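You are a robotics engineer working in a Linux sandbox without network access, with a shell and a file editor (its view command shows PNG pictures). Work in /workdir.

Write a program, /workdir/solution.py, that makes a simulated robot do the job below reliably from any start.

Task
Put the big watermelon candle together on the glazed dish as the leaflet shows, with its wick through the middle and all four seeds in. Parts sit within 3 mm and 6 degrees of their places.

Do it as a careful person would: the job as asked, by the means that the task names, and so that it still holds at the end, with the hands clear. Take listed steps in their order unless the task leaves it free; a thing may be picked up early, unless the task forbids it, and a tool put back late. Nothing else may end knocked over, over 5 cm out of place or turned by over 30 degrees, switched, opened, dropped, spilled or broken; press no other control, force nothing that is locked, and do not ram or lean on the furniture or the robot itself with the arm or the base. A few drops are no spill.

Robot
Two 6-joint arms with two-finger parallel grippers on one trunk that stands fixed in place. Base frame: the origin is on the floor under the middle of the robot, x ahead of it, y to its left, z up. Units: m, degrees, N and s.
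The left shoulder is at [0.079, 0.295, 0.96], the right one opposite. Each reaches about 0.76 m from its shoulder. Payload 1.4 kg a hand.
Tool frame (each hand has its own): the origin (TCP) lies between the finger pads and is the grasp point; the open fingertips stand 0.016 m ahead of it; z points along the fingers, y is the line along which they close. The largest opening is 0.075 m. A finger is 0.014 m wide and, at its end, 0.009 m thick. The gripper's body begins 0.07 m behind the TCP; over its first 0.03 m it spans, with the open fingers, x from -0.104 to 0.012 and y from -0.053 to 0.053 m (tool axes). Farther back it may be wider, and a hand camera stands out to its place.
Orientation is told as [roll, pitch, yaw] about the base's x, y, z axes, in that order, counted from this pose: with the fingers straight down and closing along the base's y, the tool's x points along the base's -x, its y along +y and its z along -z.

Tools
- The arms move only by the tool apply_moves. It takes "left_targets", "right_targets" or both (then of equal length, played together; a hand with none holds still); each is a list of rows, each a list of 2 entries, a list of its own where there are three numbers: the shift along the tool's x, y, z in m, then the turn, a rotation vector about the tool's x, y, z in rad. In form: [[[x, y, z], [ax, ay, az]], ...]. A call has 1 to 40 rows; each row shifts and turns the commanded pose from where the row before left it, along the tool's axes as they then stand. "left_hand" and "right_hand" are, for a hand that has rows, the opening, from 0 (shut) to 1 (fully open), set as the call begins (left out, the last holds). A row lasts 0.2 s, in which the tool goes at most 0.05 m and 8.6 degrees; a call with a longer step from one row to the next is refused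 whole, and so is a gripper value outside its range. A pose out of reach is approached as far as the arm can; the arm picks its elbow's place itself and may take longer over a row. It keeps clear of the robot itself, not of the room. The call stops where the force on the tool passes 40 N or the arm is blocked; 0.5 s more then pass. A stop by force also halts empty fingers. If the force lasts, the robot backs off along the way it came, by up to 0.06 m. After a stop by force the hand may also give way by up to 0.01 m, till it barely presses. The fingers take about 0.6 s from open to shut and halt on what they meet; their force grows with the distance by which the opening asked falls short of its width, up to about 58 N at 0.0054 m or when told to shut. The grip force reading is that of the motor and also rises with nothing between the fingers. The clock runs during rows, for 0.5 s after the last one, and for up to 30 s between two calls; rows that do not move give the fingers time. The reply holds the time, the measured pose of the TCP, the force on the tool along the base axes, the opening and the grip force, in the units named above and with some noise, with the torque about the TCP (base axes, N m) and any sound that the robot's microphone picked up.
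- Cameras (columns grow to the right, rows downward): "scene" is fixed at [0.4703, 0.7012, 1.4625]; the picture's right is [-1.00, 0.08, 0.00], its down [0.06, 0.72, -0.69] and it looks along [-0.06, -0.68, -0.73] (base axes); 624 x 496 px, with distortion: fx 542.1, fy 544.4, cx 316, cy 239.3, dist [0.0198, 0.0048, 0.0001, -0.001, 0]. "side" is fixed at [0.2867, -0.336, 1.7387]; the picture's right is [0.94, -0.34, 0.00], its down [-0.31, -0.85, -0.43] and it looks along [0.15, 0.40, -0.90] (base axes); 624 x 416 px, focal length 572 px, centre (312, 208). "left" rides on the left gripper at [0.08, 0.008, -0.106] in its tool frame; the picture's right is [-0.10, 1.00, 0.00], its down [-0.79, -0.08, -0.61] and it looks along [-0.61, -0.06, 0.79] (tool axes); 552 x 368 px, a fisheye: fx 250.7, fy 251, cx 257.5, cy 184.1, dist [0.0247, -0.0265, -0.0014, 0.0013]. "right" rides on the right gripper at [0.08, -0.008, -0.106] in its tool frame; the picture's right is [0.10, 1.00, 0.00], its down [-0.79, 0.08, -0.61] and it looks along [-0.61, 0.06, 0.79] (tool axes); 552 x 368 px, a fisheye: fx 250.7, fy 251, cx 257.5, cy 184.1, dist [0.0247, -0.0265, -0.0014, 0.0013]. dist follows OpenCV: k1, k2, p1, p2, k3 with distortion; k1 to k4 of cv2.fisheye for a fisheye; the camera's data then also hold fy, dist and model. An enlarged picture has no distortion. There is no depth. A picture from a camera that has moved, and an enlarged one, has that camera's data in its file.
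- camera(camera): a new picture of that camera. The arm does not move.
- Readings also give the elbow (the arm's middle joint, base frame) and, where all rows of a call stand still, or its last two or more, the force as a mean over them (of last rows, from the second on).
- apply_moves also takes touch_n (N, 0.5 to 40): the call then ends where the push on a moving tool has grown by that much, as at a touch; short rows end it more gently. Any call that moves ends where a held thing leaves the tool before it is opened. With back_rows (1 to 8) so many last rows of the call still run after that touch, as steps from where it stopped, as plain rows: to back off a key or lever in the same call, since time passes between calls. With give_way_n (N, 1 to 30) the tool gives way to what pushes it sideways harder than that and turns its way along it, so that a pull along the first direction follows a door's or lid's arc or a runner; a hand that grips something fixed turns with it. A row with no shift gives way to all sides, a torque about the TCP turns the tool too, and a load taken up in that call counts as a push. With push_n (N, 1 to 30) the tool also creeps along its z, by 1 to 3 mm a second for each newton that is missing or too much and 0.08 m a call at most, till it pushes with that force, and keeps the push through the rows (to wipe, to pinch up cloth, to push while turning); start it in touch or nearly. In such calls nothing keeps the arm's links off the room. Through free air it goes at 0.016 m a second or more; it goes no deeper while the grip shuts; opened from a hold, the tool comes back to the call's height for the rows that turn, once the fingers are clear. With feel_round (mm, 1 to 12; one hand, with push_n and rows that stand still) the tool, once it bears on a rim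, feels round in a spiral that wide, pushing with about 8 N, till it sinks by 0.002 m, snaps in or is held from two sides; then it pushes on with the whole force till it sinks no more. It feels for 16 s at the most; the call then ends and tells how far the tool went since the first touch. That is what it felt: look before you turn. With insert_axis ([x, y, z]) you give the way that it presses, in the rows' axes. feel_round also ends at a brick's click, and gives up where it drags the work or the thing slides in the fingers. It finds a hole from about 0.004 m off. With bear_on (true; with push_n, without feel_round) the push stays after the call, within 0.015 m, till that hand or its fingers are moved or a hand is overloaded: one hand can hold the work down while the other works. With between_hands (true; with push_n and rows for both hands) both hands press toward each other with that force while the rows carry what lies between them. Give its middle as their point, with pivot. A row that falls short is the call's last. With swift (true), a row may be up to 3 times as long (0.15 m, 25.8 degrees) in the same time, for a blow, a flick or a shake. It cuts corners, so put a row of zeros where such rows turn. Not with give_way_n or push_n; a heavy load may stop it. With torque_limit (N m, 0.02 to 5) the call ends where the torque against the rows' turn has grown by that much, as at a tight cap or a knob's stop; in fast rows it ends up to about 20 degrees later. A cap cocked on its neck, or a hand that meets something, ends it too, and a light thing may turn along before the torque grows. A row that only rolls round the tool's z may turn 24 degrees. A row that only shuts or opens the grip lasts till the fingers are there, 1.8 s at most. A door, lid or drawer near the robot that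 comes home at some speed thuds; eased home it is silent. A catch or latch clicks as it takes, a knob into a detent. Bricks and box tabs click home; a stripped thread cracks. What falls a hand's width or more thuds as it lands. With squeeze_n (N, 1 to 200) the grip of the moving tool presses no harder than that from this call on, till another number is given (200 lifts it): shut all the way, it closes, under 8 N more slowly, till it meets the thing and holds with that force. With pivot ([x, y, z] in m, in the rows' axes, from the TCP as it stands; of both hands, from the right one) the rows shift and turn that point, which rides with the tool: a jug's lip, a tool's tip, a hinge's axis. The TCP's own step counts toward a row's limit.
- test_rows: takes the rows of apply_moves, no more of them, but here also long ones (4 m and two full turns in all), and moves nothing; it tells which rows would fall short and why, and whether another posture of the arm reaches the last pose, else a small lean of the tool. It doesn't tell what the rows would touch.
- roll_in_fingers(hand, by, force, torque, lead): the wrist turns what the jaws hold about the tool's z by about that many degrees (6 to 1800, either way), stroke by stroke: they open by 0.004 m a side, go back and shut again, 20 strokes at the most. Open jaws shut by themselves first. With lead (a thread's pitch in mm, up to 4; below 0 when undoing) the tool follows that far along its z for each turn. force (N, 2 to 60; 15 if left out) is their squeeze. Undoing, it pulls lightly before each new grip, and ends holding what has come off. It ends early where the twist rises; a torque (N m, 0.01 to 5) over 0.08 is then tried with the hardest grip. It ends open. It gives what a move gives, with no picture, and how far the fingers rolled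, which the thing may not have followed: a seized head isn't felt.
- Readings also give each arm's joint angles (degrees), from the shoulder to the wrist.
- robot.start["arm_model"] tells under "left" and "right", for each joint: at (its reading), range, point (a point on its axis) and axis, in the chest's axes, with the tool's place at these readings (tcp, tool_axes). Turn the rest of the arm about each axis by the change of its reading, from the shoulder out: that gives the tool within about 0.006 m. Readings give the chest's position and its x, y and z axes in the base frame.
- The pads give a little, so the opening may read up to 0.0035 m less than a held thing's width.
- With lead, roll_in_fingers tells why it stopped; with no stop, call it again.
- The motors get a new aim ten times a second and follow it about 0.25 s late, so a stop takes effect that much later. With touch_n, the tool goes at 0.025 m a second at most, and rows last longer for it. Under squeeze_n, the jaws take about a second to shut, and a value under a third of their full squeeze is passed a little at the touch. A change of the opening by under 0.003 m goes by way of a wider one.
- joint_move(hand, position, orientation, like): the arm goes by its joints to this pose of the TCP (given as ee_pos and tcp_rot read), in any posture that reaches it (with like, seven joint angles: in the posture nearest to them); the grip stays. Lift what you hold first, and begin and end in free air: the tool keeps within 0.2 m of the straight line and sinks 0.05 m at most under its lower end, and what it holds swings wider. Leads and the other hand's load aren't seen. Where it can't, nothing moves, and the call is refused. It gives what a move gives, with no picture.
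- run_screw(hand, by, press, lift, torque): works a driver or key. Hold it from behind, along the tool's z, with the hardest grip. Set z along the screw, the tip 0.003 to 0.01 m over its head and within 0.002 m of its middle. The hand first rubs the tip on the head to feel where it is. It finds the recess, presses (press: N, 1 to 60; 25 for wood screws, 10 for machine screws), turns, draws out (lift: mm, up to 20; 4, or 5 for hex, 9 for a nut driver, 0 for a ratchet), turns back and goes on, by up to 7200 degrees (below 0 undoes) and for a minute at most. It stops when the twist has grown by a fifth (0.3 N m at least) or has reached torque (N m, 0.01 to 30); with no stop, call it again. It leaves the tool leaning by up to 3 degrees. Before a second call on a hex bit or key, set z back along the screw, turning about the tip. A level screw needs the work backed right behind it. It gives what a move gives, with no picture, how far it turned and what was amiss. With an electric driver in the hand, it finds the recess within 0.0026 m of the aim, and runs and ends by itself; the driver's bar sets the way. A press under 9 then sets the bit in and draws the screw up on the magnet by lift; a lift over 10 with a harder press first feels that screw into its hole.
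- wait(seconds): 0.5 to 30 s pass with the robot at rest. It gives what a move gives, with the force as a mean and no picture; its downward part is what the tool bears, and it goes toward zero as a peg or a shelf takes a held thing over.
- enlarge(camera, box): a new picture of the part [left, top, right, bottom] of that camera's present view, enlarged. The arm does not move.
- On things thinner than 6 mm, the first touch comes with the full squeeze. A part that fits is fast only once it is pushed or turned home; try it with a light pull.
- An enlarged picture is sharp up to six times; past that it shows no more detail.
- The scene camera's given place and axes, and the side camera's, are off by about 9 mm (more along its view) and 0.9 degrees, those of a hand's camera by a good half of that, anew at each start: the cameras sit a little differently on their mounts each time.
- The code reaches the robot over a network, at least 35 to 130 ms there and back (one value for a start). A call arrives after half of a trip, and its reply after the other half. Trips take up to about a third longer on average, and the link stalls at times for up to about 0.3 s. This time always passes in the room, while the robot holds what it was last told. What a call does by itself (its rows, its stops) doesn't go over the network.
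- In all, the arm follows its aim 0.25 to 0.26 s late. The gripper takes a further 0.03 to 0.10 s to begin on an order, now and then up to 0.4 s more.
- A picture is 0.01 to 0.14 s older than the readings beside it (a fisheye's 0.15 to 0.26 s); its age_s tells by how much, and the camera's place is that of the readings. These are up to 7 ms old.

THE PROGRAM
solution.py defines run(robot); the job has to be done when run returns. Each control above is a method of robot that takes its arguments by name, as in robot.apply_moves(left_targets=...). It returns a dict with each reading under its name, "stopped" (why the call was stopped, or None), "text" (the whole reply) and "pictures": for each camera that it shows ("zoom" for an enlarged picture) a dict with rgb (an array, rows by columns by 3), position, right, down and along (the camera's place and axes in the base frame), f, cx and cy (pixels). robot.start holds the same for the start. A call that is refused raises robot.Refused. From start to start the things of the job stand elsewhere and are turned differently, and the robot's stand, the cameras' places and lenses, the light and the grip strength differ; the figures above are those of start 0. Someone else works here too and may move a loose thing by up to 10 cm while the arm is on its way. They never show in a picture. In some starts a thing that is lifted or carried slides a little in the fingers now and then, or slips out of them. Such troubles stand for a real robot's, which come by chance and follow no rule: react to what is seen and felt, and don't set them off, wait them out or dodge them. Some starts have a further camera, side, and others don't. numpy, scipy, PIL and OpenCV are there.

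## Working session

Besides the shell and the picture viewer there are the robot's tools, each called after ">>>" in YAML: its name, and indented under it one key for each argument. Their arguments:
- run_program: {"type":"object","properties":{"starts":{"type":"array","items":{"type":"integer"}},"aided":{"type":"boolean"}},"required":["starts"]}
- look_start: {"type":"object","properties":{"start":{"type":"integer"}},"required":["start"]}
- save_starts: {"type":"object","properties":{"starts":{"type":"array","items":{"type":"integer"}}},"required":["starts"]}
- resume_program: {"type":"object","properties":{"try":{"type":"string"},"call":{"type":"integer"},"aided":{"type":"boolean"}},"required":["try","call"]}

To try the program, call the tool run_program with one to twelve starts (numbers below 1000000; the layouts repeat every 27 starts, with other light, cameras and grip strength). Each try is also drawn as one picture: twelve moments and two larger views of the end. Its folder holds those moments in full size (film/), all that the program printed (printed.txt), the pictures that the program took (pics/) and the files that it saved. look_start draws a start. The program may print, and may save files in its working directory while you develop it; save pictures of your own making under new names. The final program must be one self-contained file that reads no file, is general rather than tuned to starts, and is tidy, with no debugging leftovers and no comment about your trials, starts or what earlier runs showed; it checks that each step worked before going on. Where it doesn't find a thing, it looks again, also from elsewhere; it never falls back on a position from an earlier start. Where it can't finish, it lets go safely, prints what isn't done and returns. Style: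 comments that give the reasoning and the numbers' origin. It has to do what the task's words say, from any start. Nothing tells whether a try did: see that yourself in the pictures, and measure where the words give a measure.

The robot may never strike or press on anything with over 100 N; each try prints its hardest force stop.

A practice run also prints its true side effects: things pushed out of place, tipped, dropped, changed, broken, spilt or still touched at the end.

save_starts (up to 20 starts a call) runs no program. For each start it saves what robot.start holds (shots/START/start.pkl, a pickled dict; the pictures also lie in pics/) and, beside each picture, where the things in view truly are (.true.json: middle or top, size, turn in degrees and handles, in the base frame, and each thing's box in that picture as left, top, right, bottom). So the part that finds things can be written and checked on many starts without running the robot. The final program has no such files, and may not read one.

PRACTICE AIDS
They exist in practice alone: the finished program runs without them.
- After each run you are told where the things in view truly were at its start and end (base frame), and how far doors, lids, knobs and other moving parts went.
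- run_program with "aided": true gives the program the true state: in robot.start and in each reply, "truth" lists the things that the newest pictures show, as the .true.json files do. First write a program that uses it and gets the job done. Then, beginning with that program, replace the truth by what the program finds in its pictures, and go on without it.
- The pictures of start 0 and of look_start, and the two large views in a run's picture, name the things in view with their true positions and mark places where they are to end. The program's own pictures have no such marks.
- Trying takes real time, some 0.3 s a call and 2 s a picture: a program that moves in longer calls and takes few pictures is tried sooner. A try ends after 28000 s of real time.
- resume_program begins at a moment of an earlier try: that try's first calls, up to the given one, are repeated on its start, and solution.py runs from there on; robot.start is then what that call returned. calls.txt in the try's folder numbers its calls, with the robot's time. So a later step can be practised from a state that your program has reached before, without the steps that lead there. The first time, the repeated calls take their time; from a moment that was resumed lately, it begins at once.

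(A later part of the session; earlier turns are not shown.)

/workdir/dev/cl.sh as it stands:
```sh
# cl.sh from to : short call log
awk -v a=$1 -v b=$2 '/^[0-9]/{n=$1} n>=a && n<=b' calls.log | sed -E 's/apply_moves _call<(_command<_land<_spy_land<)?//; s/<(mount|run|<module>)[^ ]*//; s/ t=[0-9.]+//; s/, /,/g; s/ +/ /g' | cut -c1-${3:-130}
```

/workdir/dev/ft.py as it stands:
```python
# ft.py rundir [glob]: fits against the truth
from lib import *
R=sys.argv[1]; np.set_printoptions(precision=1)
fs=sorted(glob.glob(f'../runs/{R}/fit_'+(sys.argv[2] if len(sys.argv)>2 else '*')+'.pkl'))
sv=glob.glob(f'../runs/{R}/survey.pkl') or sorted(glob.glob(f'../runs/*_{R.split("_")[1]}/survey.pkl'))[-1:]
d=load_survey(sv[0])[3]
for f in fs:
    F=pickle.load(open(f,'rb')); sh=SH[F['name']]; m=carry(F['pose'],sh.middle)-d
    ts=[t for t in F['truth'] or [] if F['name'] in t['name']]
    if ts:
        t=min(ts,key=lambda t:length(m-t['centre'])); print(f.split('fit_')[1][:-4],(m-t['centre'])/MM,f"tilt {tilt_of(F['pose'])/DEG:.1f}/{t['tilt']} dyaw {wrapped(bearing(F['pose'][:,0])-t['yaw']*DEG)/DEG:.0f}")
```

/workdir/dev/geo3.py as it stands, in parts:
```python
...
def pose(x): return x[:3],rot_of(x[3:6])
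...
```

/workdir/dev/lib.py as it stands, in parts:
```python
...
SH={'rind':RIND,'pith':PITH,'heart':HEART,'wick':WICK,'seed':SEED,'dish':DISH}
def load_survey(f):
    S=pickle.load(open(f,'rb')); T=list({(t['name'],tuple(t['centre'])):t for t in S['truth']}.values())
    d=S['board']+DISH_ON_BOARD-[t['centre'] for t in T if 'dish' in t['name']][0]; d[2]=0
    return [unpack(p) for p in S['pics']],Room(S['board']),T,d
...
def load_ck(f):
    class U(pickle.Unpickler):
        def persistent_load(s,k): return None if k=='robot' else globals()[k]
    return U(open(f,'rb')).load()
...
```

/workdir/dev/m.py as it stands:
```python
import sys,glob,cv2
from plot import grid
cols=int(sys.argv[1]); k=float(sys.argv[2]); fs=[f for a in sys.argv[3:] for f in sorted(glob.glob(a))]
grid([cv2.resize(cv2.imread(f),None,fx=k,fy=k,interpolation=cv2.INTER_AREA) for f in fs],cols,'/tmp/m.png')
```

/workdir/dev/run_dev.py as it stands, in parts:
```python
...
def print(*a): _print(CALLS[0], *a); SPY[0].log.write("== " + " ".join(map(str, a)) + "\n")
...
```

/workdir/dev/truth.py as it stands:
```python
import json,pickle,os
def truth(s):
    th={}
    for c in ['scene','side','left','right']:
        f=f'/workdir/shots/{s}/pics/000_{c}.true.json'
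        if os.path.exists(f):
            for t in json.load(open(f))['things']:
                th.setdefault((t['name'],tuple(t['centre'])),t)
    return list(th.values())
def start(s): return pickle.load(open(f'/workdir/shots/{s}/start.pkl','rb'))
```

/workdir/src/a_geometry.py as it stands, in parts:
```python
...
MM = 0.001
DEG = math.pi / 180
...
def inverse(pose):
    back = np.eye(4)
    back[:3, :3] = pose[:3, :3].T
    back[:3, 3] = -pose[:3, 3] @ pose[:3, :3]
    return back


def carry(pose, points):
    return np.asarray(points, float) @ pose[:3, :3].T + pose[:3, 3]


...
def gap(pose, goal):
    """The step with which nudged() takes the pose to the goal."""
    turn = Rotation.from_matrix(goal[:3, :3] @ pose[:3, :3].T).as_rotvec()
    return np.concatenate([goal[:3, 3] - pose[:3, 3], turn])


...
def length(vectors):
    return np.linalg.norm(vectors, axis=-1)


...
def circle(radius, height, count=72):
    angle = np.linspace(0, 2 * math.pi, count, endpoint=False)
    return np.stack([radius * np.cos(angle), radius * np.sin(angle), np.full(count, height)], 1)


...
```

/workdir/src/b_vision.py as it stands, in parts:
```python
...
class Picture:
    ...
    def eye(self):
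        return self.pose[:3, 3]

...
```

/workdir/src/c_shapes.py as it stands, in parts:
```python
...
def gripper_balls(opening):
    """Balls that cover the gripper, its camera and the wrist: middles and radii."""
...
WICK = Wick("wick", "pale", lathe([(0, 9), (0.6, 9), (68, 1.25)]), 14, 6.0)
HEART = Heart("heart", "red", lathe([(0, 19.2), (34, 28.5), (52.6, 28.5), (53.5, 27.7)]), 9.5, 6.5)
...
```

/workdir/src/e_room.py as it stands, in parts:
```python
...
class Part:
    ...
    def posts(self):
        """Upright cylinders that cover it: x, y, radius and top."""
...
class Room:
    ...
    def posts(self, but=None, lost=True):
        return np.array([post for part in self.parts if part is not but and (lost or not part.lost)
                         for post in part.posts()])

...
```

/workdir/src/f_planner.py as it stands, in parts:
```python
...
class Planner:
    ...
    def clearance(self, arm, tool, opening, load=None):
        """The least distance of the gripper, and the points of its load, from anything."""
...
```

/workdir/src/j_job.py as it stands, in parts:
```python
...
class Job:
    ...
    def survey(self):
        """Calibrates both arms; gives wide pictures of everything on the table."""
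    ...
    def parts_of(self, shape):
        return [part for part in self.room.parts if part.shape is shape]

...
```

View /workdir/runs/022_start24/film.png

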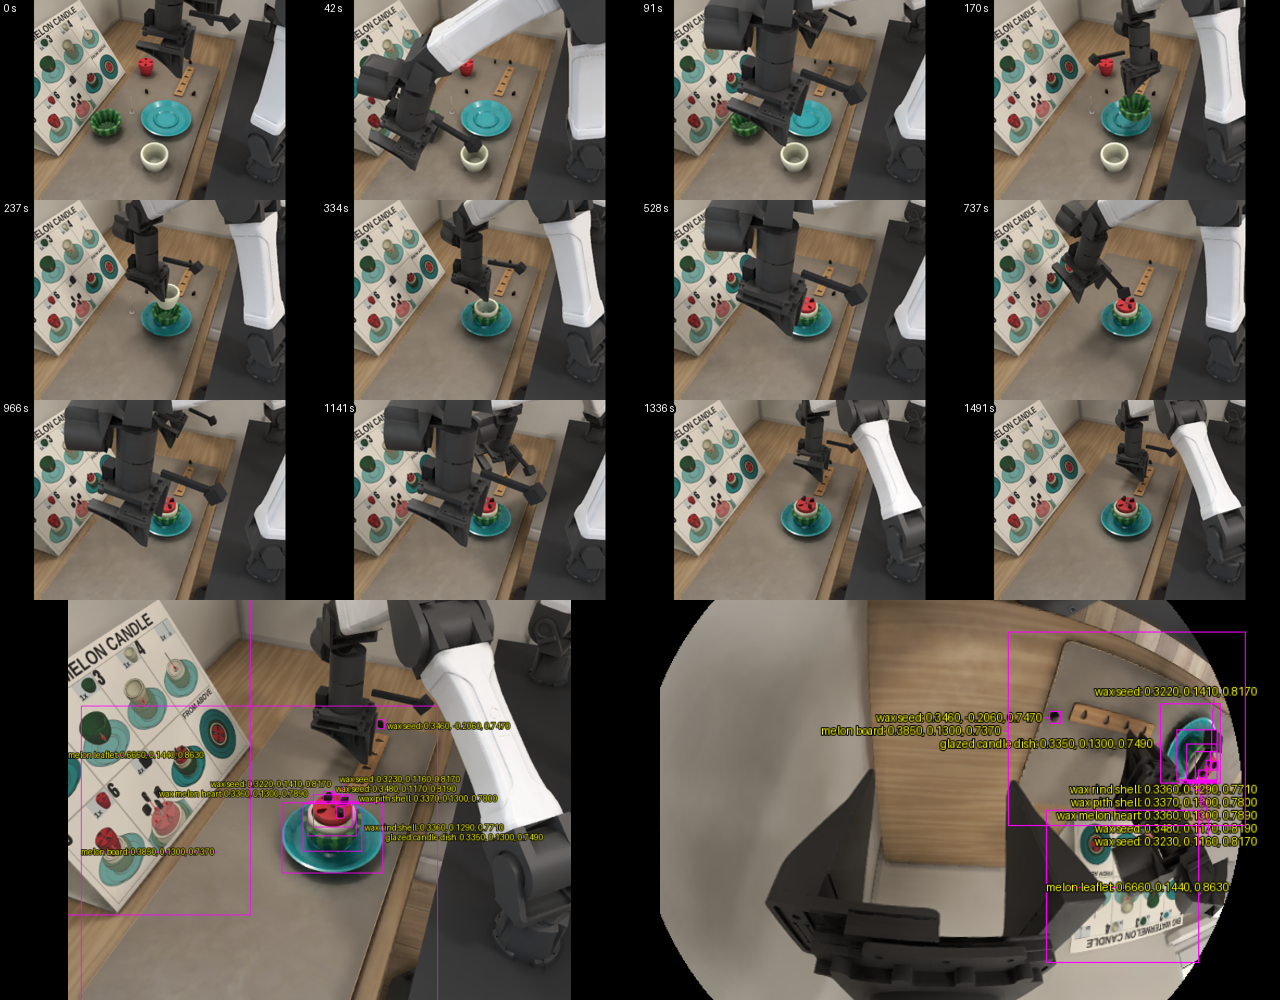

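```bash
cd /workdir/runs/022_start4; sh ../../dev/cl.sh 200 207 150 | grep -v enlarge; cd ../022_start24; sh ../../dev/cl.sh 256 264 150 | grep -v enlarge; cd ../022_start5;  sh ../../dev/cl.sh 254 269 150 | grep -v enlarge | head -24; cd ../../dev; export OMP_NUM_THREADS=1; for s in 4 24 5 6; do python3 ft.py 022_start$s '*seed__check*' | cut -c1-90| head -12; done
```

```text
200 glide<_travel left n=32 p=[0.3989,0.0874,0.8817] F=[0.5,-0.5,-1.4] w=0.007 g=42.2 
 turn -5.0 -27.8 51.2 -9.8 11.6 140.0 miss -0.02 0.50 -0.18 -0.20 0.11 0.12 mm [ 1.1 -0.3 -2.7]
201 glide<_travel left n=8 p=[0.3984,0.0865,0.852] F=[-1.1,0.3,0.1] w=0.007 g=42.4 
 turn -0.0 1.8 4.6 -6.4 -0.1 -0.1 miss 0.00 0.04 -0.27 0.00 -0.21 -0.18 mm [ 1. -1.1 1. ]
203 step<settle left n=17 p=[0.3981,0.091,0.8515] F=[-0.8,-0.2,-1.1] w=0.007 g=42.2 
 turn 3.3 1.3 0.0 0.0 -6.8 -4.0 miss -0.03 -0.09 0.17 -0.09 -0.03 -0.12 mm [-0.6 -0. -0.1]
204 step<reaches left n=12 p=[0.3993,0.0904,0.841] F=[-0.1,-0.2,0.3] w=0.007 g=41.9 
 turn 0.0 1.8 0.0 -1.4 0.0 -0.5 miss -0.01 -0.25 0.01 0.15 -0.04 0.10 mm [-0.1 -0.1 1.7]
205 press<_lower left n=10 p=[0.3986,0.0907,0.8405] F=[-3.0,1.5,2.5] w=0.007 g=41.9 
 turn 0.0 1.1 0.0 0.0 0.0 0.0 miss 0.03 -1.04 0.07 0.08 -0.07 0.02 mm [ 1.5 -0.5 6.6]
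== short 3.2 [-0. -0.3 3.2 0.6 1.6 -0.6]
206 open_to<withdraw<let_go<put<move_one left n=3 p=[0.3986,0.0902,0.8406] F=[-1.7,0.2,1.2] w=0.0161 g=0.0 
207 step<rise left n=13 p=[0.4001,0.0901,0.858] F=[1.9,-1.3,0.4] w=0.0161 g=0.2 
 turn 0.0 -2.7 0.0 1.4 0.0 0.0 miss 0.08 0.22 -0.18 -0.27 -0.05 -0.07 mm [ 1.8 -0.2 -0.7]
256 step<settle left n=33 p=[0.3511,0.1215,0.8452] F=[1.8,-1.0,-0.2] w=0.0069 g=35.6 
 turn 9.7 -18.5 28.4 -31.1 -23.0 -16.1 miss -0.01 0.12 -0.32 0.43 -0.14 -0.02 mm [-0.1 -0.4 0.5]
257 step<reaches left n=13 p=[0.3546,0.121,0.8347] F=[0.1,-1.2,0.6] w=0.0069 g=35.0 
 turn 0.0 2.4 0.0 -1.4 0.0 -0.4 miss 0.13 -0.27 0.02 -0.45 -0.06 -0.13 mm [ 2.5 -0.4 1.8]
258 step<reaches left n=11 p=[0.3524,0.1215,0.8429] F=[0.1,0.2,0.0] w=0.0069 g=35.2 
 turn 0.0 -1.3 0.0 1.6 0.0 0.8 miss 0.04 -0.23 -0.09 -0.16 -0.00 0.25 mm [ 1.5 -0.6 1.9]
259 step<reaches left n=12 p=[0.3538,0.1192,0.8346] F=[0.6,0.1,1.2] w=0.0069 g=35.4 
 turn 0.0 1.9 0.0 -0.9 -0.3 -1.0 miss -0.08 -0.21 0.04 -0.57 -0.36 -0.14 mm [ 1.6 -2.2 1.7]
260 step<reaches left n=12 p=[0.3508,0.1219,0.8413] F=[-0.4,-0.2,-0.6] w=0.0069 g=35.3 
 turn 0.0 -1.4 0.0 1.7 0.6 0.5 miss 0.08 -0.07 0.05 -0.05 -0.24 -0.11 mm [-0. -0.2 0.4]
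261 step<reaches left n=12 p=[0.3528,0.1213,0.8335] F=[-0.9,-0.3,1.6] w=0.0069 g=35.5 
 turn 0.0 1.7 0.0 -1.2 0.0 -0.6 miss -0.08 -0.07 -0.11 0.06 0.07 -0.20 mm [ 0.5 -0.4 0.7]
262 press<_lower left n=10 p=[0.3528,0.121,0.8332] F=[-0.9,0.2,2.5] w=0.0069 g=35.5 
 turn 0.0 1.1 0.0 0.0 0.0 0.0 miss -0.00 -1.00 -0.04 -0.02 -0.09 -0.01 mm [ 2.3 -1.3 5.8]
== short 2.2 [ 1.5 -0.5 2.2 0.2 0.7 -1. ]
263 open_to<withdraw<let_go<put<move_one left n=3 p=[0.3526,0.1193,0.8343] F=[-0.4,-0.1,4.1] w=0.0161 g=0.1 
264 step<rise left n=14 p=[0.3517,0.1199,0.8526] F=[1.3,-0.6,0.0] w=0.0163 g=0.1 
 turn 0.0 -3.4 0.0 1.9 0.0 0.0 miss 0.05 -0.16 -0.00 0.15 -0.03 0.04 mm [-0.2 0.3 0.8]
254 step<settle right n=12 p=[0.4144,-0.0027,0.8455] F=[-0.9,-3.3,1.0] w=0.0075 g=38.5 
 turn 0.0 0.7 0.0 -0.7 0.7 0.7 miss 0.02 -0.26 -0.08 0.56 -0.60 -0.00 mm [ 0.3 -1.7 3.2]
255 step<settle right n=12 p=[0.4163,-0.0001,0.8434] F=[-1.9,-1.3,-0.6] w=0.0075 g=39.2 
 turn 0.0 0.7 0.0 -0.7 0.7 0.0 miss -0.16 -0.12 0.02 -0.56 -0.06 0.03 mm [2.3 0.7 1.1]
257 step<settle right n=22 p=[0.4151,0.0052,0.8433] F=[-1.2,-0.7,0.3] w=0.0075 g=38.7 
 turn 1.3 8.3 -14.0 14.5 -2.3 -2.6 miss 0.01 0.02 -0.13 -0.59 -0.23 0.10 mm [2.1 2. 0.6]
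258 step<settle right n=12 p=[0.4135,0.0053,0.8424] F=[-0.3,-0.7,-0.4] w=0.0075 g=38.2 
 turn 0.0 0.0 0.0 0.8 0.7 0.0 miss 0.02 -0.04 0.09 -0.63 0.14 0.05 mm [ 0.8 1.9 -0.5]
259 step<settle right n=12 p=[0.4131,0.0041,0.843] F=[-1.2,-1.4,-0.2] w=0.0075 g=38.7 
 turn 0.0 0.0 0.0 0.7 -0.7 0.0 miss -0.01 0.05 -0.15 -0.06 0.21 -0.04 mm [ 0.2 0.9 -0.1]
260 step<reaches right n=11 p=[0.4139,0.0041,0.8399] F=[-2.7,-5.2,2.0] w=0.0075 g=38.7 
 turn 0.0 1.5 0.0 -1.2 0.0 -0.5 miss -0.01 -1.04 -0.02 0.67 -0.23 -0.10 mm [ 0.4 -0.5 8.6]
== short 10.9 [ 0.5 0.5 10.9 0.1 -0.2 -0.5]
261 step<rise right n=5 p=[0.4136,0.0045,0.8404] F=[0.0,-0.9,0.0] w=0.0075 g=39.0 
 turn 0.0 0.0 0.0 0.0 0.0 -0.0 miss 0.05 -0.09 0.04 -0.09 0.04 -0.34 mm [-0.3 0.4 0.5]
263 step<settle right n=15 p=[0.4126,0.005,0.8398] F=[-1.5,-2.0,3.0] w=0.0075 g=38.3 
 turn 2.0 2.8 0.0 0.0 -5.3 -2.3 miss 0.12 -0.82 -0.21 0.16 -1.57 -0.28 mm [ 3.6 0.7 10.2]
264 step<settle right n=14 p=[0.4125,0.0058,0.8395] F=[-1.1,0.1,3.0] w=0.0075 g=39.0 
 turn 0.0 1.1 0.0 0.0 1.3 -0.7 miss 0.05 -0.88 -0.34 0.09 -1.28 -0.19 mm [ 4. 1.5 10.5]
265 step<settle right n=13 p=[0.4127,0.0063,0.8394] F=[0.1,0.1,3.5] w=0.0075 g=38.9 
 turn 0.0 1.2 0.0 0.0 1.1 -0.7 miss 0.02 -0.92 -0.43 0.18 -1.16 -0.11 mm [ 4.1 1.8 11. ]
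266 step<settle right n=12 p=[0.4133,0.0059,0.8393] F=[-1.7,-0.9,3.2] w=0.0075 g=38.4 
 turn 0.0 0.0 2.0 -1.5 1.1 1.3 miss 0.05 -0.40 -0.99 0.61 -1.60 -0.39 mm [ 4.7 1.4 10.3]
267 step<settle right n=14 p=[0.4133,0.0064,0.8391] F=[-1.8,-0.4,4.5] w=0.0075 g=38.3 
0198_0415_seed__check_held [-0.   2.   1.1] tilt 3.9/2 dyaw 179
0198_0416_seed__check_held [0.  1.3 0.6] tilt 15.8/2 dyaw 180
0202_0417_seed__check_held [-1.3  0.3  1.5] tilt 7.0/15 dyaw 179
0201_0235_seed__check_held [-0.   1.2  0.3] tilt 0.5/1 dyaw 179
0205_0236_seed__check_held [-0.3  0.9 -0.3] tilt 0.8/1 dyaw 178
0227_0244_seed__check_held [ 1.2  0.7 -0.4] tilt 4.3/1 dyaw -179
0231_0245_seed__check_held [ 1.4 -1.4 -1.3] tilt 1.0/4 dyaw -179
0251_0261_seed__check_held [ 0.8  0.  -0.3] tilt 6.5/1 dyaw 180
0251_0262_seed__check_held [-0.1  0.2  0.7] tilt 9.6/1 dyaw 176
0255_0263_seed__check_held [-0.1  0.   0.1] tilt 8.1/9 dyaw 176
0255_0264_seed__check_held [ 0.7 -0.  -0.8] tilt 30.6/9 dyaw -169
0227_0200_seed__check_held [0.6 1.2 0.5] tilt 1.7/1 dyaw -179
0227_0201_seed__check_held [0.8 1.2 0.4] tilt 10.4/1 dyaw -180
0231_0202_seed__check_held [-0.3  0.1 -0. ] tilt 1.6/1 dyaw -178
0231_0203_seed__check_held [-4.9 -3.8  4.8] tilt 16.1/1 dyaw 168
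0249_0215_seed__check_held [ 0.8 -0.  -0.2] tilt 0.5/1 dyaw 180
0249_0216_seed__check_held [-5.4  0.7  8.2] tilt 18.4/1 dyaw 169
0256_0217_seed__check_held [ 1.  -1.5  8.9] tilt 8.2/13 dyaw 172
0262_0219_seed__check_held [ 0.2  0.1 10.4] tilt 7.7/15 dyaw 169
0262_0220_seed__check_held [ 3.7  0.1 21.8] tilt 5.2/15 dyaw 174
0210_0434_seed__check_held [0.2 0.7 0.8] tilt 1.6/1 dyaw -179
0210_0435_seed__check_held [-1.7 -0.5  2.9] tilt 18.6/1 dyaw 178
0214_0436_seed__check_held [-1.   0.1  0.7] tilt 6.2/1 dyaw -178
0214_0437_seed__check_held [-6.6 -3.3  6.9] tilt 15.0/1 dyaw 171
0235_0445_seed__check_held [ 1.5 -0.1 -0.7] tilt 3.6/1 dyaw 179
0239_0446_seed__check_held [ 0.2 -0.5 -0.2] tilt 8.4/1 dyaw -180
0244_0448_seed__check_held [ 0.5 -1.3 -1.6] tilt 6.8/9 dyaw -178
0251_0450_seed__check_held [-0.3 -1.  -2. ] tilt 4.7/12 dyaw -175
0284_0516_seed__check_held [0.1 0.3 0.2] tilt 11.8/1 dyaw 180
0288_0517_seed__check_held [-0.8  0.7 -0.1] tilt 7.5/12 dyaw 179
0288_0518_seed__check_held [2.6 2.8 1.4] tilt 18.1/12 dyaw 176
0293_0520_seed__check_held [-2.3  2.4 -3.2] tilt 4.9/8 dyaw 174
```

```bash
cd /workdir/dev; export OMP_NUM_THREADS=1; cat > sl.py <<'EOF'
# sl.py RUN...: the true motion of held parts in the camera's frame (slides)
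from lib import *
np.set_printoptions(precision=1)
for R in sys.argv[1:]:
    sv=glob.glob(f'{R}/survey.pkl') or sorted(glob.glob(f'../runs/*_{R.split("_")[1]}/survey.pkl'))[-1:]
    if not sv: continue
    d=load_survey(sv[0])[3]; ref=None; last=None; out=[]
    for f in sorted(glob.glob(f'{R}/fit_*__*.pkl')):
        F=pickle.load(open(f,'rb')); call=f.split('fit_')[1][:4]
        if not F['truth']: continue
        sh=SH[F['name']]; ts=[t for t in F['truth'] if F['name'] in t['name']]
        if not ts: continue
        m=carry(F['guess'],sh.middle); t=min(ts,key=lambda t:length(m-d-t['centre'])); cam=F['pics'][0]['pose']
        if 'held' not in f:
            if last!=call: ref=(F['name'],None)
            continue
        if call==last: continue
        last=call; loc=carry(inverse(cam),np.array(t['centre'])+d)
        if ref is None or ref[1] is None or ref[0]!=F['name']: ref=(F['name'],loc); e=(np.array(t['centre'])+d-m)/MM; 
        else: e=cam[:3,:3]@(loc-ref[1])/MM; ref=(F['name'],loc)
        out.append((length(e),f"{call} {F['name']} {e} t{t['tilt']}"))
    print(R.split('/')[-1],len(out),[s for l,s in out if l>2.6])
EOF
python3 sl.py ../runs/01[789]_* ../runs/022_*
```

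```text
017_start1 4 ['0103 pith [-0.7 -2.9  6.2] t12']
017_start3 4 ['0089 pith [-1.1 -3.5  7.1] t11']
018_start3 6 ['0118 wick [ 0.7 -0.7  3.3] t0']
019_start1 15 ['0089 pith [-2.9  1.4 -0.2] t1', '0186 seed [-1.9 -1.5  3.1] t3', '0220 seed [-0.2 -2.3  2.3] t0', '0251 seed [-3.4  0.7  3.8] t1']
019_start24 4 []
019_start3 19 ['0220 seed [-2.6 -1.2  2.6] t1', '0249 seed [-1.8  2.3  2.8] t1', '0296 seed [-2.1 -2.4  3. ] t2', '0300 seed [-0.8 -4.6 -2.7] t4', '0309 seed [1.4 3.  3.5] t9', '0362 seed [-2.9 -1.1  3.1] t1']
019_start4 12 ['0248 seed [-2.5 -1.   2.8] t1', '0252 seed [-3.  -0.2  1.1] t2']
022_start1 20 ['0069 rind [-0.8 -1.2 -2.8] t3', '0219 seed [ 3.3 -1.6 -0.3] t6', '0329 seed [ 2.1 -1.8  0.2] t6']
022_start24 15 ['0088 pith [-2.   1.9  0.9] t1', '0161 heart [-1.8  1.8  1.7] t1']
022_start3 14 ['0091 pith [-2.2  1.2  0.8] t1', '0095 pith [ 2.1  0.4 -4.9] t0', '0171 heart [-0.7  0.1 -4.5] t2', '0229 seed [1.8 2.2 0.2] t3']
022_start4 11 ['0069 rind [ 1.7 -0.7 -4. ] t2', '0198 seed [ 0.  -2.6 -0.5] t2']
022_start5 15 ['0256 seed [ 2.4 -1.   0.9] t13']
022_start6 20 ['0239 seed [ 1.  -2.6 -0.5] t1', '0327 seed [ 3.4 -6.1  1.2] t6']
```

```bash
cd /workdir/dev; export OMP_NUM_THREADS=1; cat > sl2.py <<'EOF'
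# sl2.py RUN...: the fitted motion of held big parts between pictures
from lib import *
np.set_printoptions(precision=1)
for R in sys.argv[1:]:
    by={}
    for f in sorted(glob.glob(f'{R}/fit_*__check_held.pkl')):
        F=pickle.load(open(f,'rb'))
        if F['name'] in('seed',): continue
        by[f.split('fit_')[1][:4]]=F
    for call,F in by.items():
        cam=F['pics'][0]['pose']; sh=SH[F['name']]
        mount=np.eye(4); mount[:3,:3]=np.array([[0,1,0],[-.79,0,-.61],[-.61,0,.79]]).T; mount[:3,3]=[.08,0,-.106]
        tool=cam@inverse(mount); pad=carry(tool,[0,0,.0125])
        mv=carry(F['pose']@inverse(F['guess']),pad)-pad; rot=gap(F['guess'],F['pose'])[3:]/DEG
        if length(mv)>1.5*MM: print(R.split('/')[-1],call,F['name'],'world',mv/MM,'rot',rot,'tool z',tool[:3,2]*10,'x',tool[:3,0]*10)
EOF
python3 sl2.py ../runs/019_* ../runs/022_*; python3 m.py 4 .7 '../runs/022_start3/fit_009[15]*held.jpg' '../runs/022_start3/fit_01[67]*held.jpg' '../runs/022_start4/fit_006*held.jpg'
```

```text
019_start24 0083 pith world [1.3 1.2 0.3] rot [ 0.5  0.2 -0.6] tool z [  0.1   0.  -10. ] x [-9.9  0.9 -0.1]
019_start3 0087 pith world [1.1 1.1 0.4] rot [ 0.9 -0.   0.5] tool z [  0.2   0.  -10. ] x [-9.9  0.9 -0.2]
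022_start1 0069 rind world [ 0.4  0.5 -1.7] rot [ 1.5  2.6 -0.8] tool z [ 1.6 -0.9 -9.8] x [-5.6 -8.3 -0.1]
022_start1 0119 pith world [1.2 0.9 0. ] rot [-0.1  0.3  0.3] tool z [  0.1  -0.  -10. ] x [-9.9  1.  -0.1]
022_start3 0095 pith world [-0.4  0.4 -3.7] rot [ 0.1  0.3 -0.2] tool z [ -0.   -0.2 -10. ] x [-9.9  1.1  0. ]
022_start3 0171 heart world [-1.3 -0.3 -3.5] rot [ 1.3 -0.4 -1. ] tool z [ 2.6  0.9 -9.6] x [-9.  -3.4 -2.7]
022_start4 0069 rind world [-0.2 -0.1 -2.9] rot [1.7 1.3 0.7] tool z [ 1.1 -1.5 -9.8] x [-9.2 -3.9 -0.4]
022_start4 0088 pith world [1.4 1.1 0.2] rot [1.4 0.2 0.5] tool z [  0.   -0.1 -10. ] x [-9.9  1.  -0.1]
```

View /tmp/m.png

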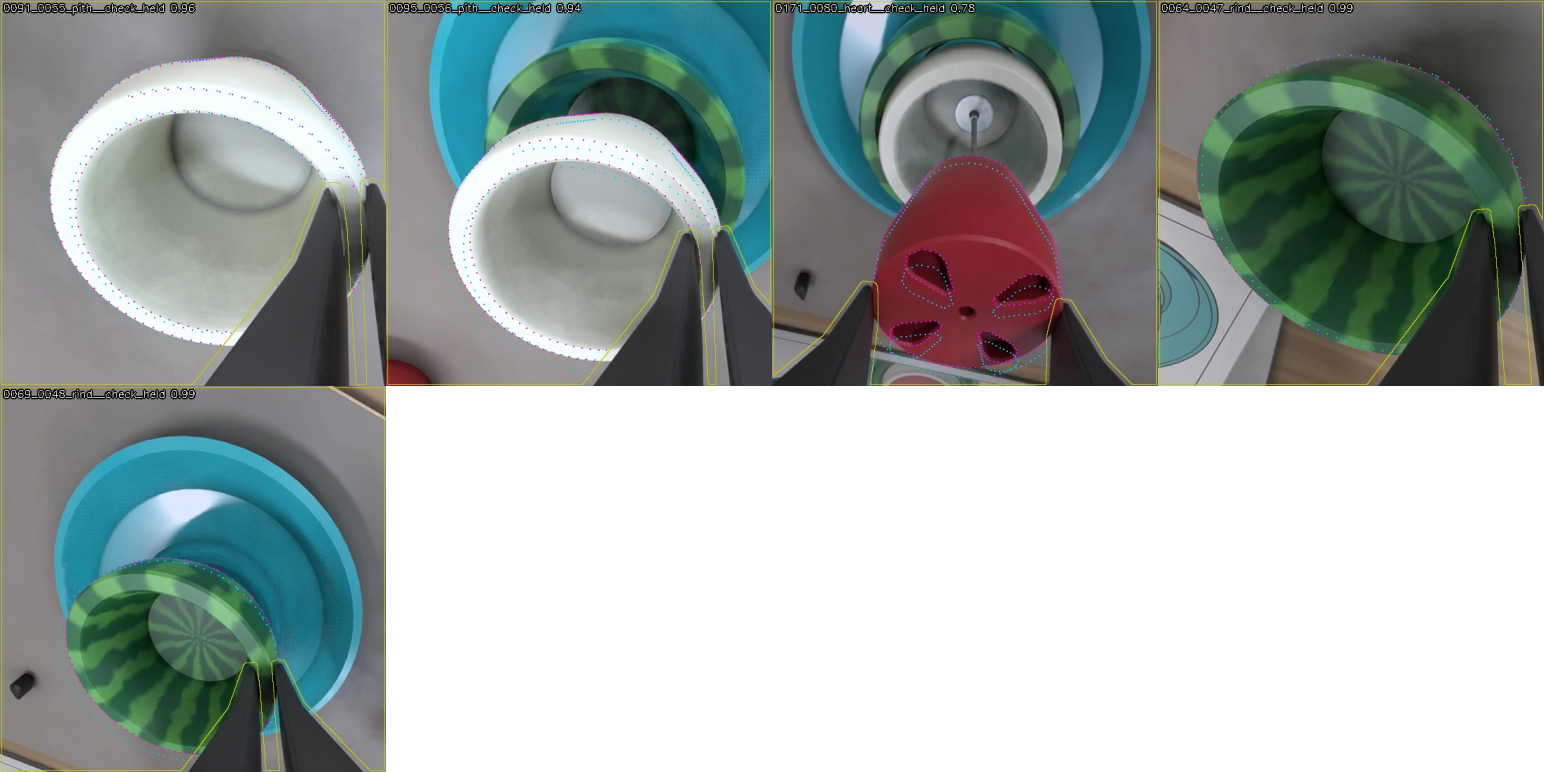

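```bash
cd /workdir/runs/022_start3; sh ../../dev/cl.sh 270 277 150 | grep -v enlarge; cd ../022_start5; sh ../../dev/cl.sh 120 126 170 | grep -v enlarge; cd ../022_start1; grep -n "^008[34]" fits.log; cd ../022_start24; grep "^05[02][0-9].*seed" fits.log | grep -v recogn | head -8; cd ../../dev; python3 m.py 4 .7 '../runs/022_start1/fit_008[0-4]*.jpg' '../runs/022_start24/fit_0[45][09]*seed*.jpg' '../runs/022_start3/fit_0270*.jpg'
```

```text
271 step<settle left n=16 p=[0.3351,-0.0185,0.769] F=[-2.3,2.4,2.3] w=0.0239 g=0.1 
 turn 0.0 2.8 0.0 -2.3 0.0 0.7 miss -0.14 -0.73 -0.05 0.47 0.07 -0.01 mm [ 0. -1.1 5.3]
272 step<settle left n=15 p=[0.336,-0.0188,0.7686] F=[1.2,-1.8,4.0] w=0.0239 g=0.1 
 turn 0.0 0.0 1.5 -2.0 0.0 0.7 miss 0.01 -0.26 -0.91 1.17 0.11 0.06 mm [ 1.7 -1. 5.1]
273 step<settle left n=12 p=[0.3365,-0.0188,0.7687] F=[-1.0,-0.3,3.2] w=0.0239 g=0.0 
 turn 0.0 0.0 1.4 -1.7 0.0 0.0 miss -0.01 -0.52 -0.47 0.59 0.14 0.04 mm [ 2. -1.4 5.3]
274 step<settle left n=12 p=[0.3365,-0.0189,0.7686] F=[-1.1,-0.1,4.0] w=0.0239 g=0.0 
 turn 0.0 0.8 0.0 0.0 -0.7 0.7 miss -0.01 -0.74 -0.02 -0.01 0.33 -0.09 mm [ 2.5 -1.1 5. ]
275 step<settle left n=12 p=[0.3363,-0.019,0.7684] F=[-1.3,0.2,4.5] w=0.0239 g=0.2 
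 turn 0.0 0.8 0.0 0.0 -0.7 0.0 miss -0.07 -0.73 -0.01 -0.01 0.41 -0.03 mm [ 2.3 -1.2 4.8]
276 step<settle left n=12 p=[0.3363,-0.0189,0.7682] F=[0.0,-0.9,5.4] w=0.0239 g=0.1 
 turn 0.0 0.7 0.0 0.0 -0.7 0.0 miss -0.03 -0.72 0.02 -0.02 0.36 0.03 mm [ 2.3 -1. 4.6]
277 step<settle left n=12 p=[0.336,-0.019,0.7681] F=[-0.6,-0.6,4.0] w=0.0239 g=0.0 
 turn 0.0 0.7 0.0 0.0 -0.7 0.0 miss -0.08 -0.62 -0.13 0.16 0.39 -0.02 mm [ 2. -1.1 4.5]
== the left arm does not come to its aim
120 open_to<take<move_one<_spy_move<build left n=3 p=[0.5852,0.2187,0.8067] F=[3.4,0.5,0.8] w=0.0013 g=25.7 
121 step<rise left n=13 p=[0.583,0.2188,0.8256] F=[3.0,0.4,-0.5] w=0.0013 g=25.5 
 turn 0.0 -2.3 0.0 1.5 0.0 0.0 miss 0.03 -0.20 0.55 0.02 -0.06 -0.03 mm [-2.1 0.1 -0.7]
123 glide<_travel left n=10 p=[0.5896,0.218,0.8902] F=[10.8,-0.1,0.5] w=0.0013 g=25.2 
 turn -0.1 0.5 -18.2 17.6 0.0 0.1 miss -0.03 2.53 -2.37 -0.25 0.03 0.06 mm [ 5.7 -0.1 -11.2]
== the left arm does not follow its command
124 joint_move take_aim<recover<_spy_recover<build 
125 glide<_travel left n=40 p=[0.3531,0.0757,0.8462] F=[4.6,-4.3,-2.0] w=0.0013 g=25.2 
126 glide<_travel left n=4 p=[0.3533,0.0755,0.846] F=[0.8,-0.3,0.3] w=0.0013 g=24.9 
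 turn -49.8 -37.0 75.2 -33.6 27.3 -206.0 miss 0.01 0.04 0.01 0.10 -0.04 0.19 mm [-0.5 0.5 -0.3]
52:0083_0052__take_bearings look sup 0.97 n 165 moved [ 0.4 -0.4  0.1 -0.   0.1 -0. ] at [308.1 266.7 916.6]
53:0084_0053_pith__refit take sup 0.03 n 198 moved [ 1.5 -1.1  0.1  0.   0.  -0. ] at [386.9 223.9 738.4]
54:0084_0054_pith__refit take sup 0.03 n 197 moved [ 0.1 -1.1  0.1 -0.1 -0.2  0. ] at [387.2 223.9 738.4]
55:0084_0055_pith__refit take sup 0.03 n 199 moved [ 2.   0.8  0.  -0.   0.  -0. ] at [387.5 227.5 738.4]
56:0084_0056_pith__refit take sup 0.03 n 196 moved [ 2.2 -6.   0.1  0.  -0.2 -0. ] at [385.9 219.  738.4]
57:0084_0057_pith__refit take sup 0.04 n 198 moved [ 0.9 -1.   0.1 -0.   0.2 -0. ] at [386.3 222.3 738.5]
0508_1383_seed__refit take sup 0.32 n 106 moved [-4.9 -0.7  0.  -0.1  0.1 -4.1] at [328.3 -65.9 739.1]
0508_1384_seed__refit take sup 0.30 n 106 moved [-6.5 -0.7  0.  -0.1  0.1 -4.4] at [328.3 -65.9 739.1]
0508_1385_seed__refit take sup 0.33 n 106 moved [-4.9 -2.4  0.1 -0.1  0.1 -4.1] at [328.3 -65.9 739.1]
0508_1386_seed__refit take sup 0.30 n 106 moved [-3.2 -0.7  0.1 -0.1  0.1 -4.3] at [328.2 -65.9 739.1]
0508_1387_seed__refit take sup 0.30 n 106 moved [-4.9  0.9  0.1 -0.1  0.1 -4.3] at [328.3 -65.9 739.1]
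0525_1511_seed__refit take sup 0.39 n 106 moved [-6.1 -1.8 -0.  -0.1  0.2 -5. ] at [327.5 -66.2 739. ]
0525_1512_seed__refit take sup 0.32 n 106 moved [ 1.9  1.6 -0.  -0.7  0.1  0.7] at [337.1 -62.9 739. ]
0525_1513_seed__refit take sup 0.33 n 106 moved [ 3.3  0.4  0.1 -0.7  0.1  7.7] at [336.8 -62.3 739.1]
```

View /tmp/m.png

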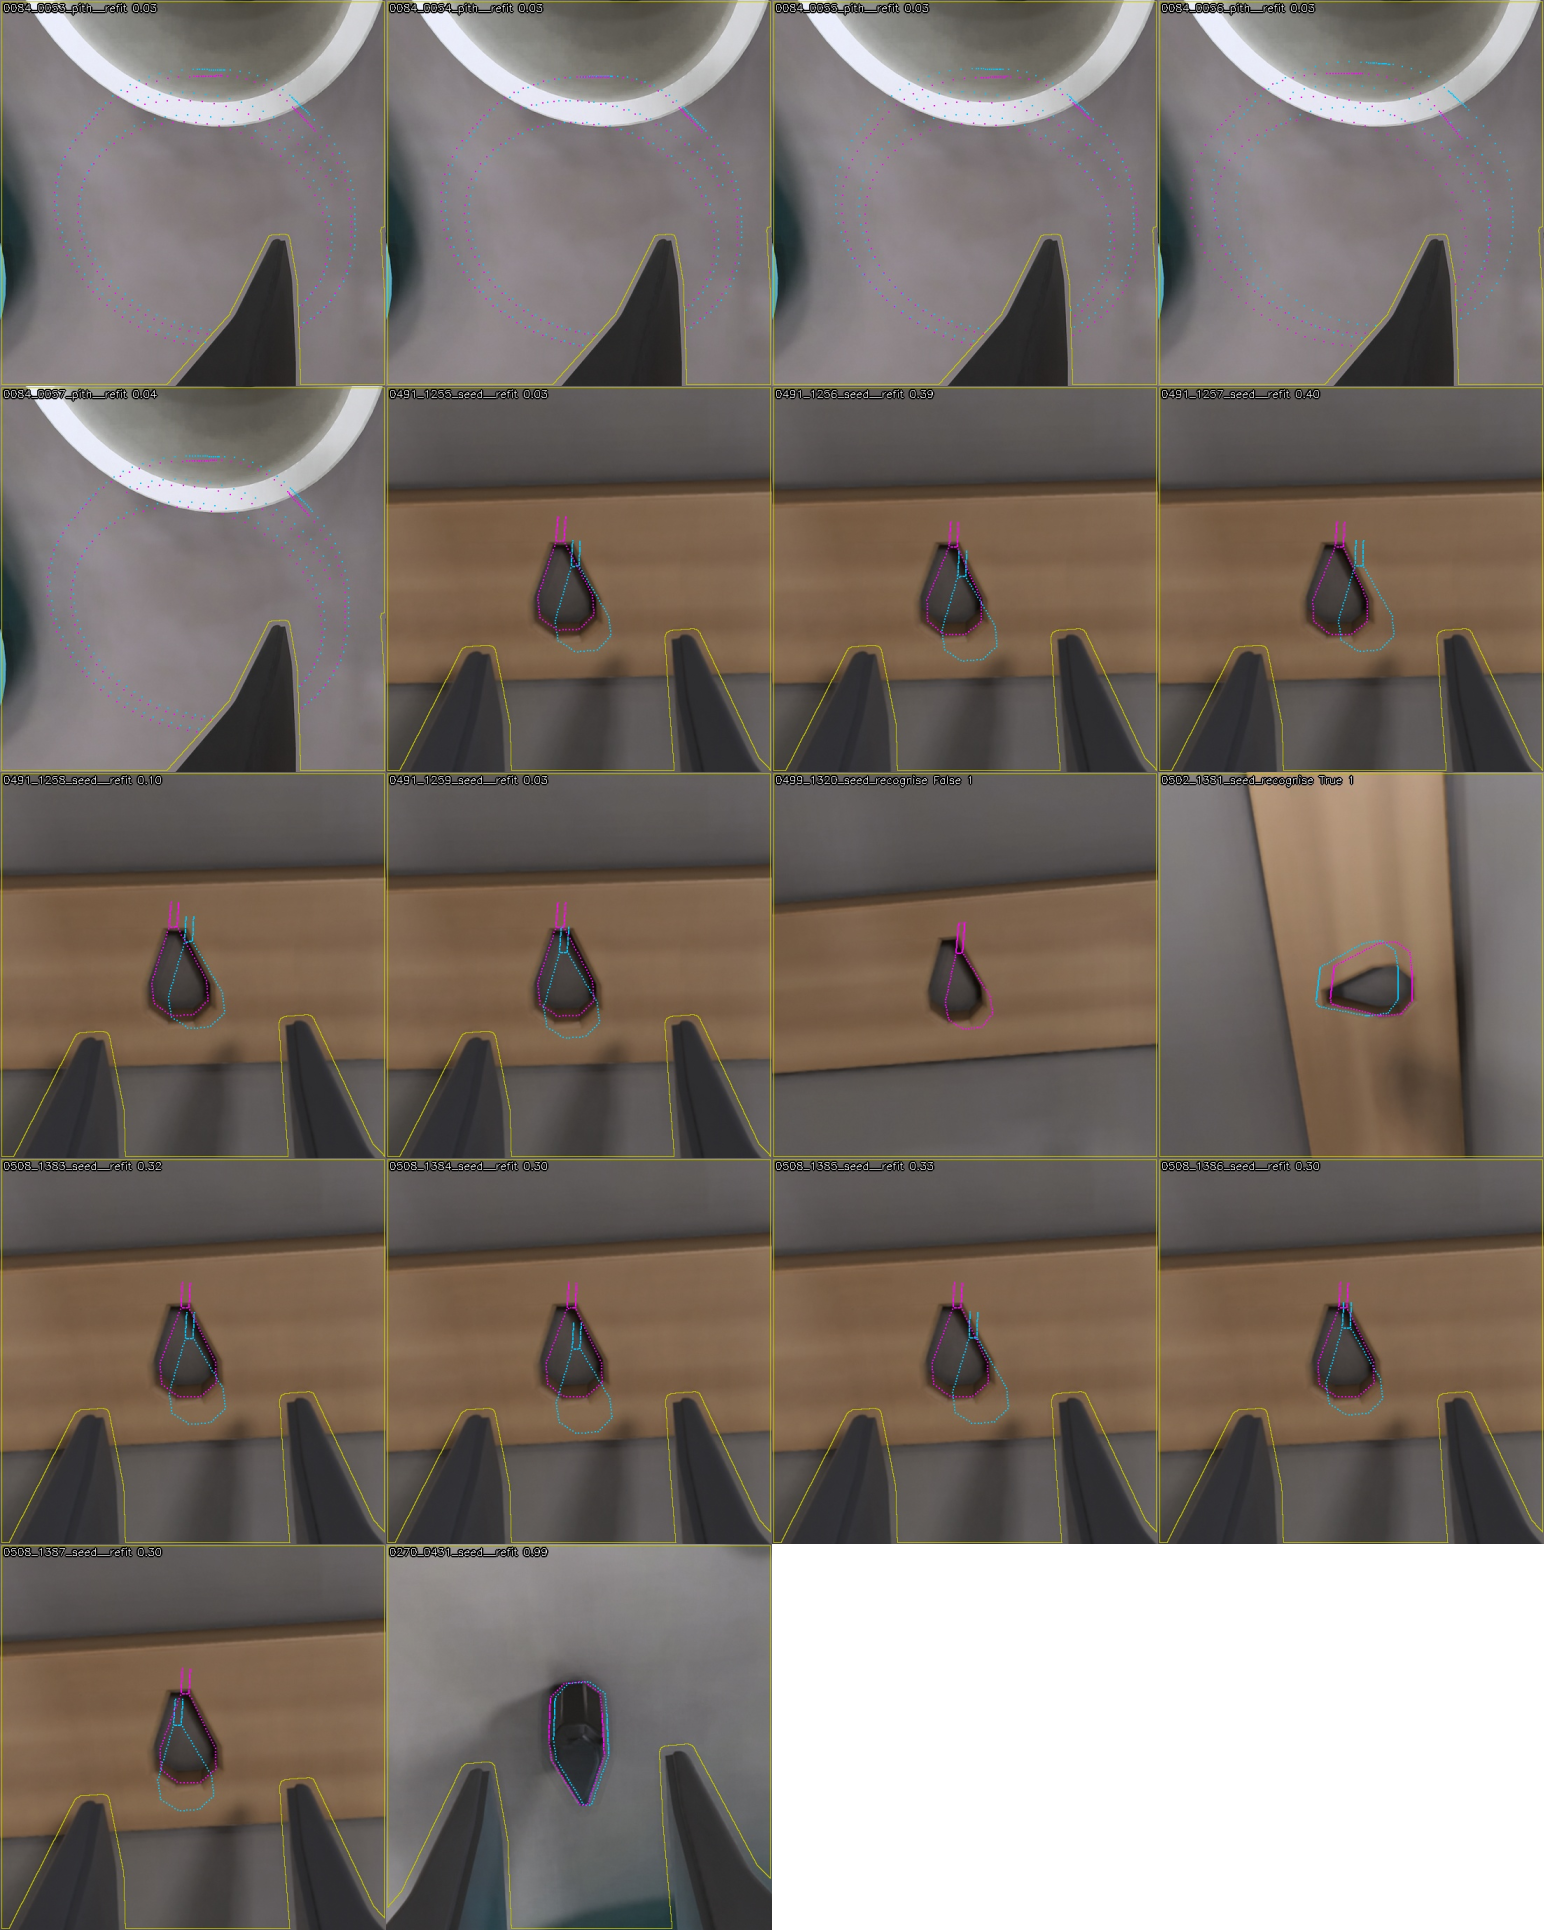

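```bash
cd /workdir/dev; export OMP_NUM_THREADS=1; ls ../runs/022_start3/ck_02* ../runs/022_start4/ck_02*; cat > /tmp/d.py <<'EOF'
import sys; sys.path.insert(0,'/workdir/dev')
from lib import *
job=load_ck('../runs/022_start3/ck_0277.pkl')[0]; arm=job.arms[0]; T=arm.tool
print(T, arm.opening)
for p in job.room.parts: print(p.shape.name,p.pose[:3,3]/MM,p.top/MM)
m,r=gripper_balls(arm.opening); P=carry(T,m); posts=job.room.posts(); c=job.room.clearance(P,posts)-r
for i in np.argsort(c)[:8]: print(m[i]/MM,r[i]/MM,c[i]/MM)
h=job.parts_of(HEART)[0]; loc=carry(inverse(T)@h.pose,circle(.0285,.0535,24)); print(loc/MM)
print(carry(inverse(T)@job.parts_of(WICK)[0].pose,[0,0,.068])/MM)
job=load_ck('../runs/022_start4/ck_0236.pkl')[0]; arm=job.arms[0]; print(arm.tool,job.arms[1].tool[:3,3]); print(job.room.posts()/MM)
EOF
python3 /tmp/d.py; cd ../runs/022_start4;  sh ../../dev/cl.sh 215 237 120 | grep -v turn
```

```text
../runs/022_start3/ck_0248.pkl
../runs/022_start3/ck_0257.pkl
../runs/022_start3/ck_0277.pkl
../runs/022_start3/ck_0282.pkl
../runs/022_start3/ck_0295.pkl
../runs/022_start3/ck_0299.pkl
../runs/022_start4/ck_0214.pkl
../runs/022_start4/ck_0217.pkl
../runs/022_start4/ck_0236.pkl
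../runs/022_start4/ck_0239.pkl
../runs/022_start4/ck_0258.pkl
../runs/022_start4/ck_0261.pkl
../runs/022_start4/ck_0280.pkl
../runs/022_start4/ck_0283.pkl
[[-0.66 -0.75  0.02  0.34]
 [-0.75  0.66 -0.01 -0.02]
 [-0.01 -0.02 -1.    0.77]
 [ 0.    0.    0.    1.  ]] 0.0239
dish [391.42  86.85 739.  ] 760.0
rind [390.8   85.42 748.48] 792.5363515839292
heart [391.35  88.44 761.89] 815.4663875086993
pith [390.5   85.46 755.4 ] 803.4597536898664
seed [341.   -14.61 738.93] 754.9769846267063
seed [292.71 -15.79 738.99] 755.041530879216
seed [ 365.98 -194.03  738.97] 754.9980211825894
wick [391.35  88.44 761.43] 829.4292352852773
seed [ 322.95 -238.62  738.98] 755.058352876262
[ 0.   14.45 13.5 ] 2.5 1.8973487563196039
[-5.   14.45 13.5 ] 2.5 1.9156893927332153
[ 5.   14.45 13.5 ] 2.5 3.827954681088187
[-3.   15.95  6.  ] 4.0 4.626910381872209
[ 3.   15.95  6.  ] 4.0 5.364829446464455
[-10.    15.95   6.  ] 4.0 6.077119825761567
[  0.   -14.45  13.5 ] 2.5 7.483368707440119
[ -5.   -14.45  13.5 ] 2.5 7.495012765678337
[[-142.15   31.77  -47.32]
 [-141.09   39.14  -47.45]
 [-138.17   45.97  -47.59]
 [-133.57   51.82  -47.73]
 [-127.61   56.28  -47.86]
 [-120.71   59.04  -47.96]
 [-113.32   59.93  -48.05]
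 [-105.95   58.87  -48.09]
 [ -99.12   55.94  -48.11]
 [ -93.27   51.34  -48.08]
 [ -88.81   45.38  -48.02]
 [ -86.04   38.48  -47.93]
 [ -85.16   31.09  -47.81]
 [ -86.22   23.73  -47.68]
 [ -89.15   16.89  -47.54]
 [ -93.74   11.04  -47.4 ]
 [ -99.7     6.58  -47.27]
 [-106.61    3.82  -47.16]
 [-113.99    2.94  -47.08]
 [-121.36    4.    -47.04]
 [-128.2     6.93  -47.02]
 [-134.05   11.53  -47.05]
 [-138.5    17.48  -47.11]
 [-141.27   24.39  -47.2 ]]
[-113.82   31.2   -61.6 ]
[[ 0.43  0.87 -0.25  0.25]
 [ 0.75 -0.5  -0.43  0.1 ]
 [-0.5  -0.01 -0.87  0.8 ]
 [ 0.    0.    0.    1.  ]] [ 0.28 -0.38  1.  ]
[[ 373.56   89.24   78.    760.  ]
 [ 374.92   88.48   45.    792.55]
 [ 374.29   86.74   28.5   815.45]
 [ 374.44   87.04   36.5   803.41]
 [ 383.96  102.33  107.47  755.  ]
 [ 321.25 -138.79    7.47  755.03]
 [ 407.03 -206.89    7.47  755.05]
 [ 374.05   86.79    2.    829.36]
 [ 450.98  -60.8     7.47  754.98]]
215 joint_move take_aim<recover<_spy_recover<build 
216 open_to<withdraw<recover<_spy_recover<build left n=3 p=[0.39,0.087,0.9158] F=[-0.5,0.6,0.6] w=0.0746 g=0.1 
217 joint_move take_aim<recover<_spy_recover<build 
218 glide<_travel left n=8 p=[0.3893,0.0865,0.8902] F=[3.3,-1.9,0.9] w=0.0746 g=0.0 
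219 camera look<look<_leads<search<bring_map_up_to_date<_spy_update 
220 glide<_travel left n=23 p=[0.3927,0.0846,0.8913] F=[1.1,-0.4,0.7] w=0.0746 g=0.2 
221 camera look<look<_leads<search<bring_map_up_to_date<_spy_update 
222 glide<_travel left n=23 p=[0.3966,0.0859,0.8941] F=[-0.1,0.2,-0.7] w=0.0746 g=0.1 
223 camera look<look<_leads<search<bring_map_up_to_date<_spy_update 
224 glide<_travel left n=40 p=[0.4303,0.156,0.8722] F=[-6.5,0.3,-0.4] w=0.0746 g=0.1 
225 glide<_travel left n=2 p=[0.4302,0.1547,0.8732] F=[0.1,0.0,-0.9] w=0.0746 g=0.0 
226 camera look<look<_leads<search<bring_map_up_to_date<_spy_update 
227 glide<_travel left n=14 p=[0.5168,0.1358,1.0456] F=[6.7,-0.2,3.6] w=0.0746 g=0.1 
228 glide<_travel left n=30 p=[0.2513,0.0384,1.032] F=[-1.1,0.7,-0.8] w=0.0746 g=0.0 
229 glide<_travel left n=15 p=[0.2389,0.0455,0.8098] F=[-0.8,0.2,0.2] w=0.0746 g=0.2 
230 camera look<look<examine<search<bring_map_up_to_date<_spy_update 
231 enlarge zoom<examine<search<bring_map_up_to_date<_spy_update<build 
232 glide<_travel left n=15 p=[0.2458,0.0447,1.0246] F=[1.1,-0.2,-0.8] w=0.0746 g=0.1 
233 glide<_travel left n=25 p=[0.2616,0.0799,1.0292] F=[0.8,0.2,-0.3] w=0.0746 g=0.0 
234 glide<_travel left n=16 p=[0.256,0.0805,0.8031] F=[-0.1,-0.9,-1.1] w=0.0746 g=0.0 
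235 camera look<look<examine<search<bring_map_up_to_date<_spy_update 
236 enlarge zoom<examine<search<bring_map_up_to_date<_spy_update<build 
== there is no free way for the left arm
237 joint_move take_aim<recover<_spy_recover<build 
```

```bash
cd /workdir; python3 -c "
import cv2,glob,numpy as np
fs=sorted(glob.glob('runs/022_start3/film/*.png'))[-1:]+sorted(glob.glob('runs/022_start24/film/*.png'))[1:2]+sorted(glob.glob('runs/022_start24/film/*.png'))[7:9]
ims=[cv2.resize(cv2.imread(f),(936,744),interpolation=cv2.INTER_CUBIC) for f in fs]
ims=[np.clip(255*(i/255.)**.6,0,255).astype('uint8')[:560,100:850] for i in ims]
cv2.imwrite('/tmp/m.png',np.vstack([np.hstack(ims[:2]),np.hstack(ims[2:])]))"
```

```text
(no output)
```

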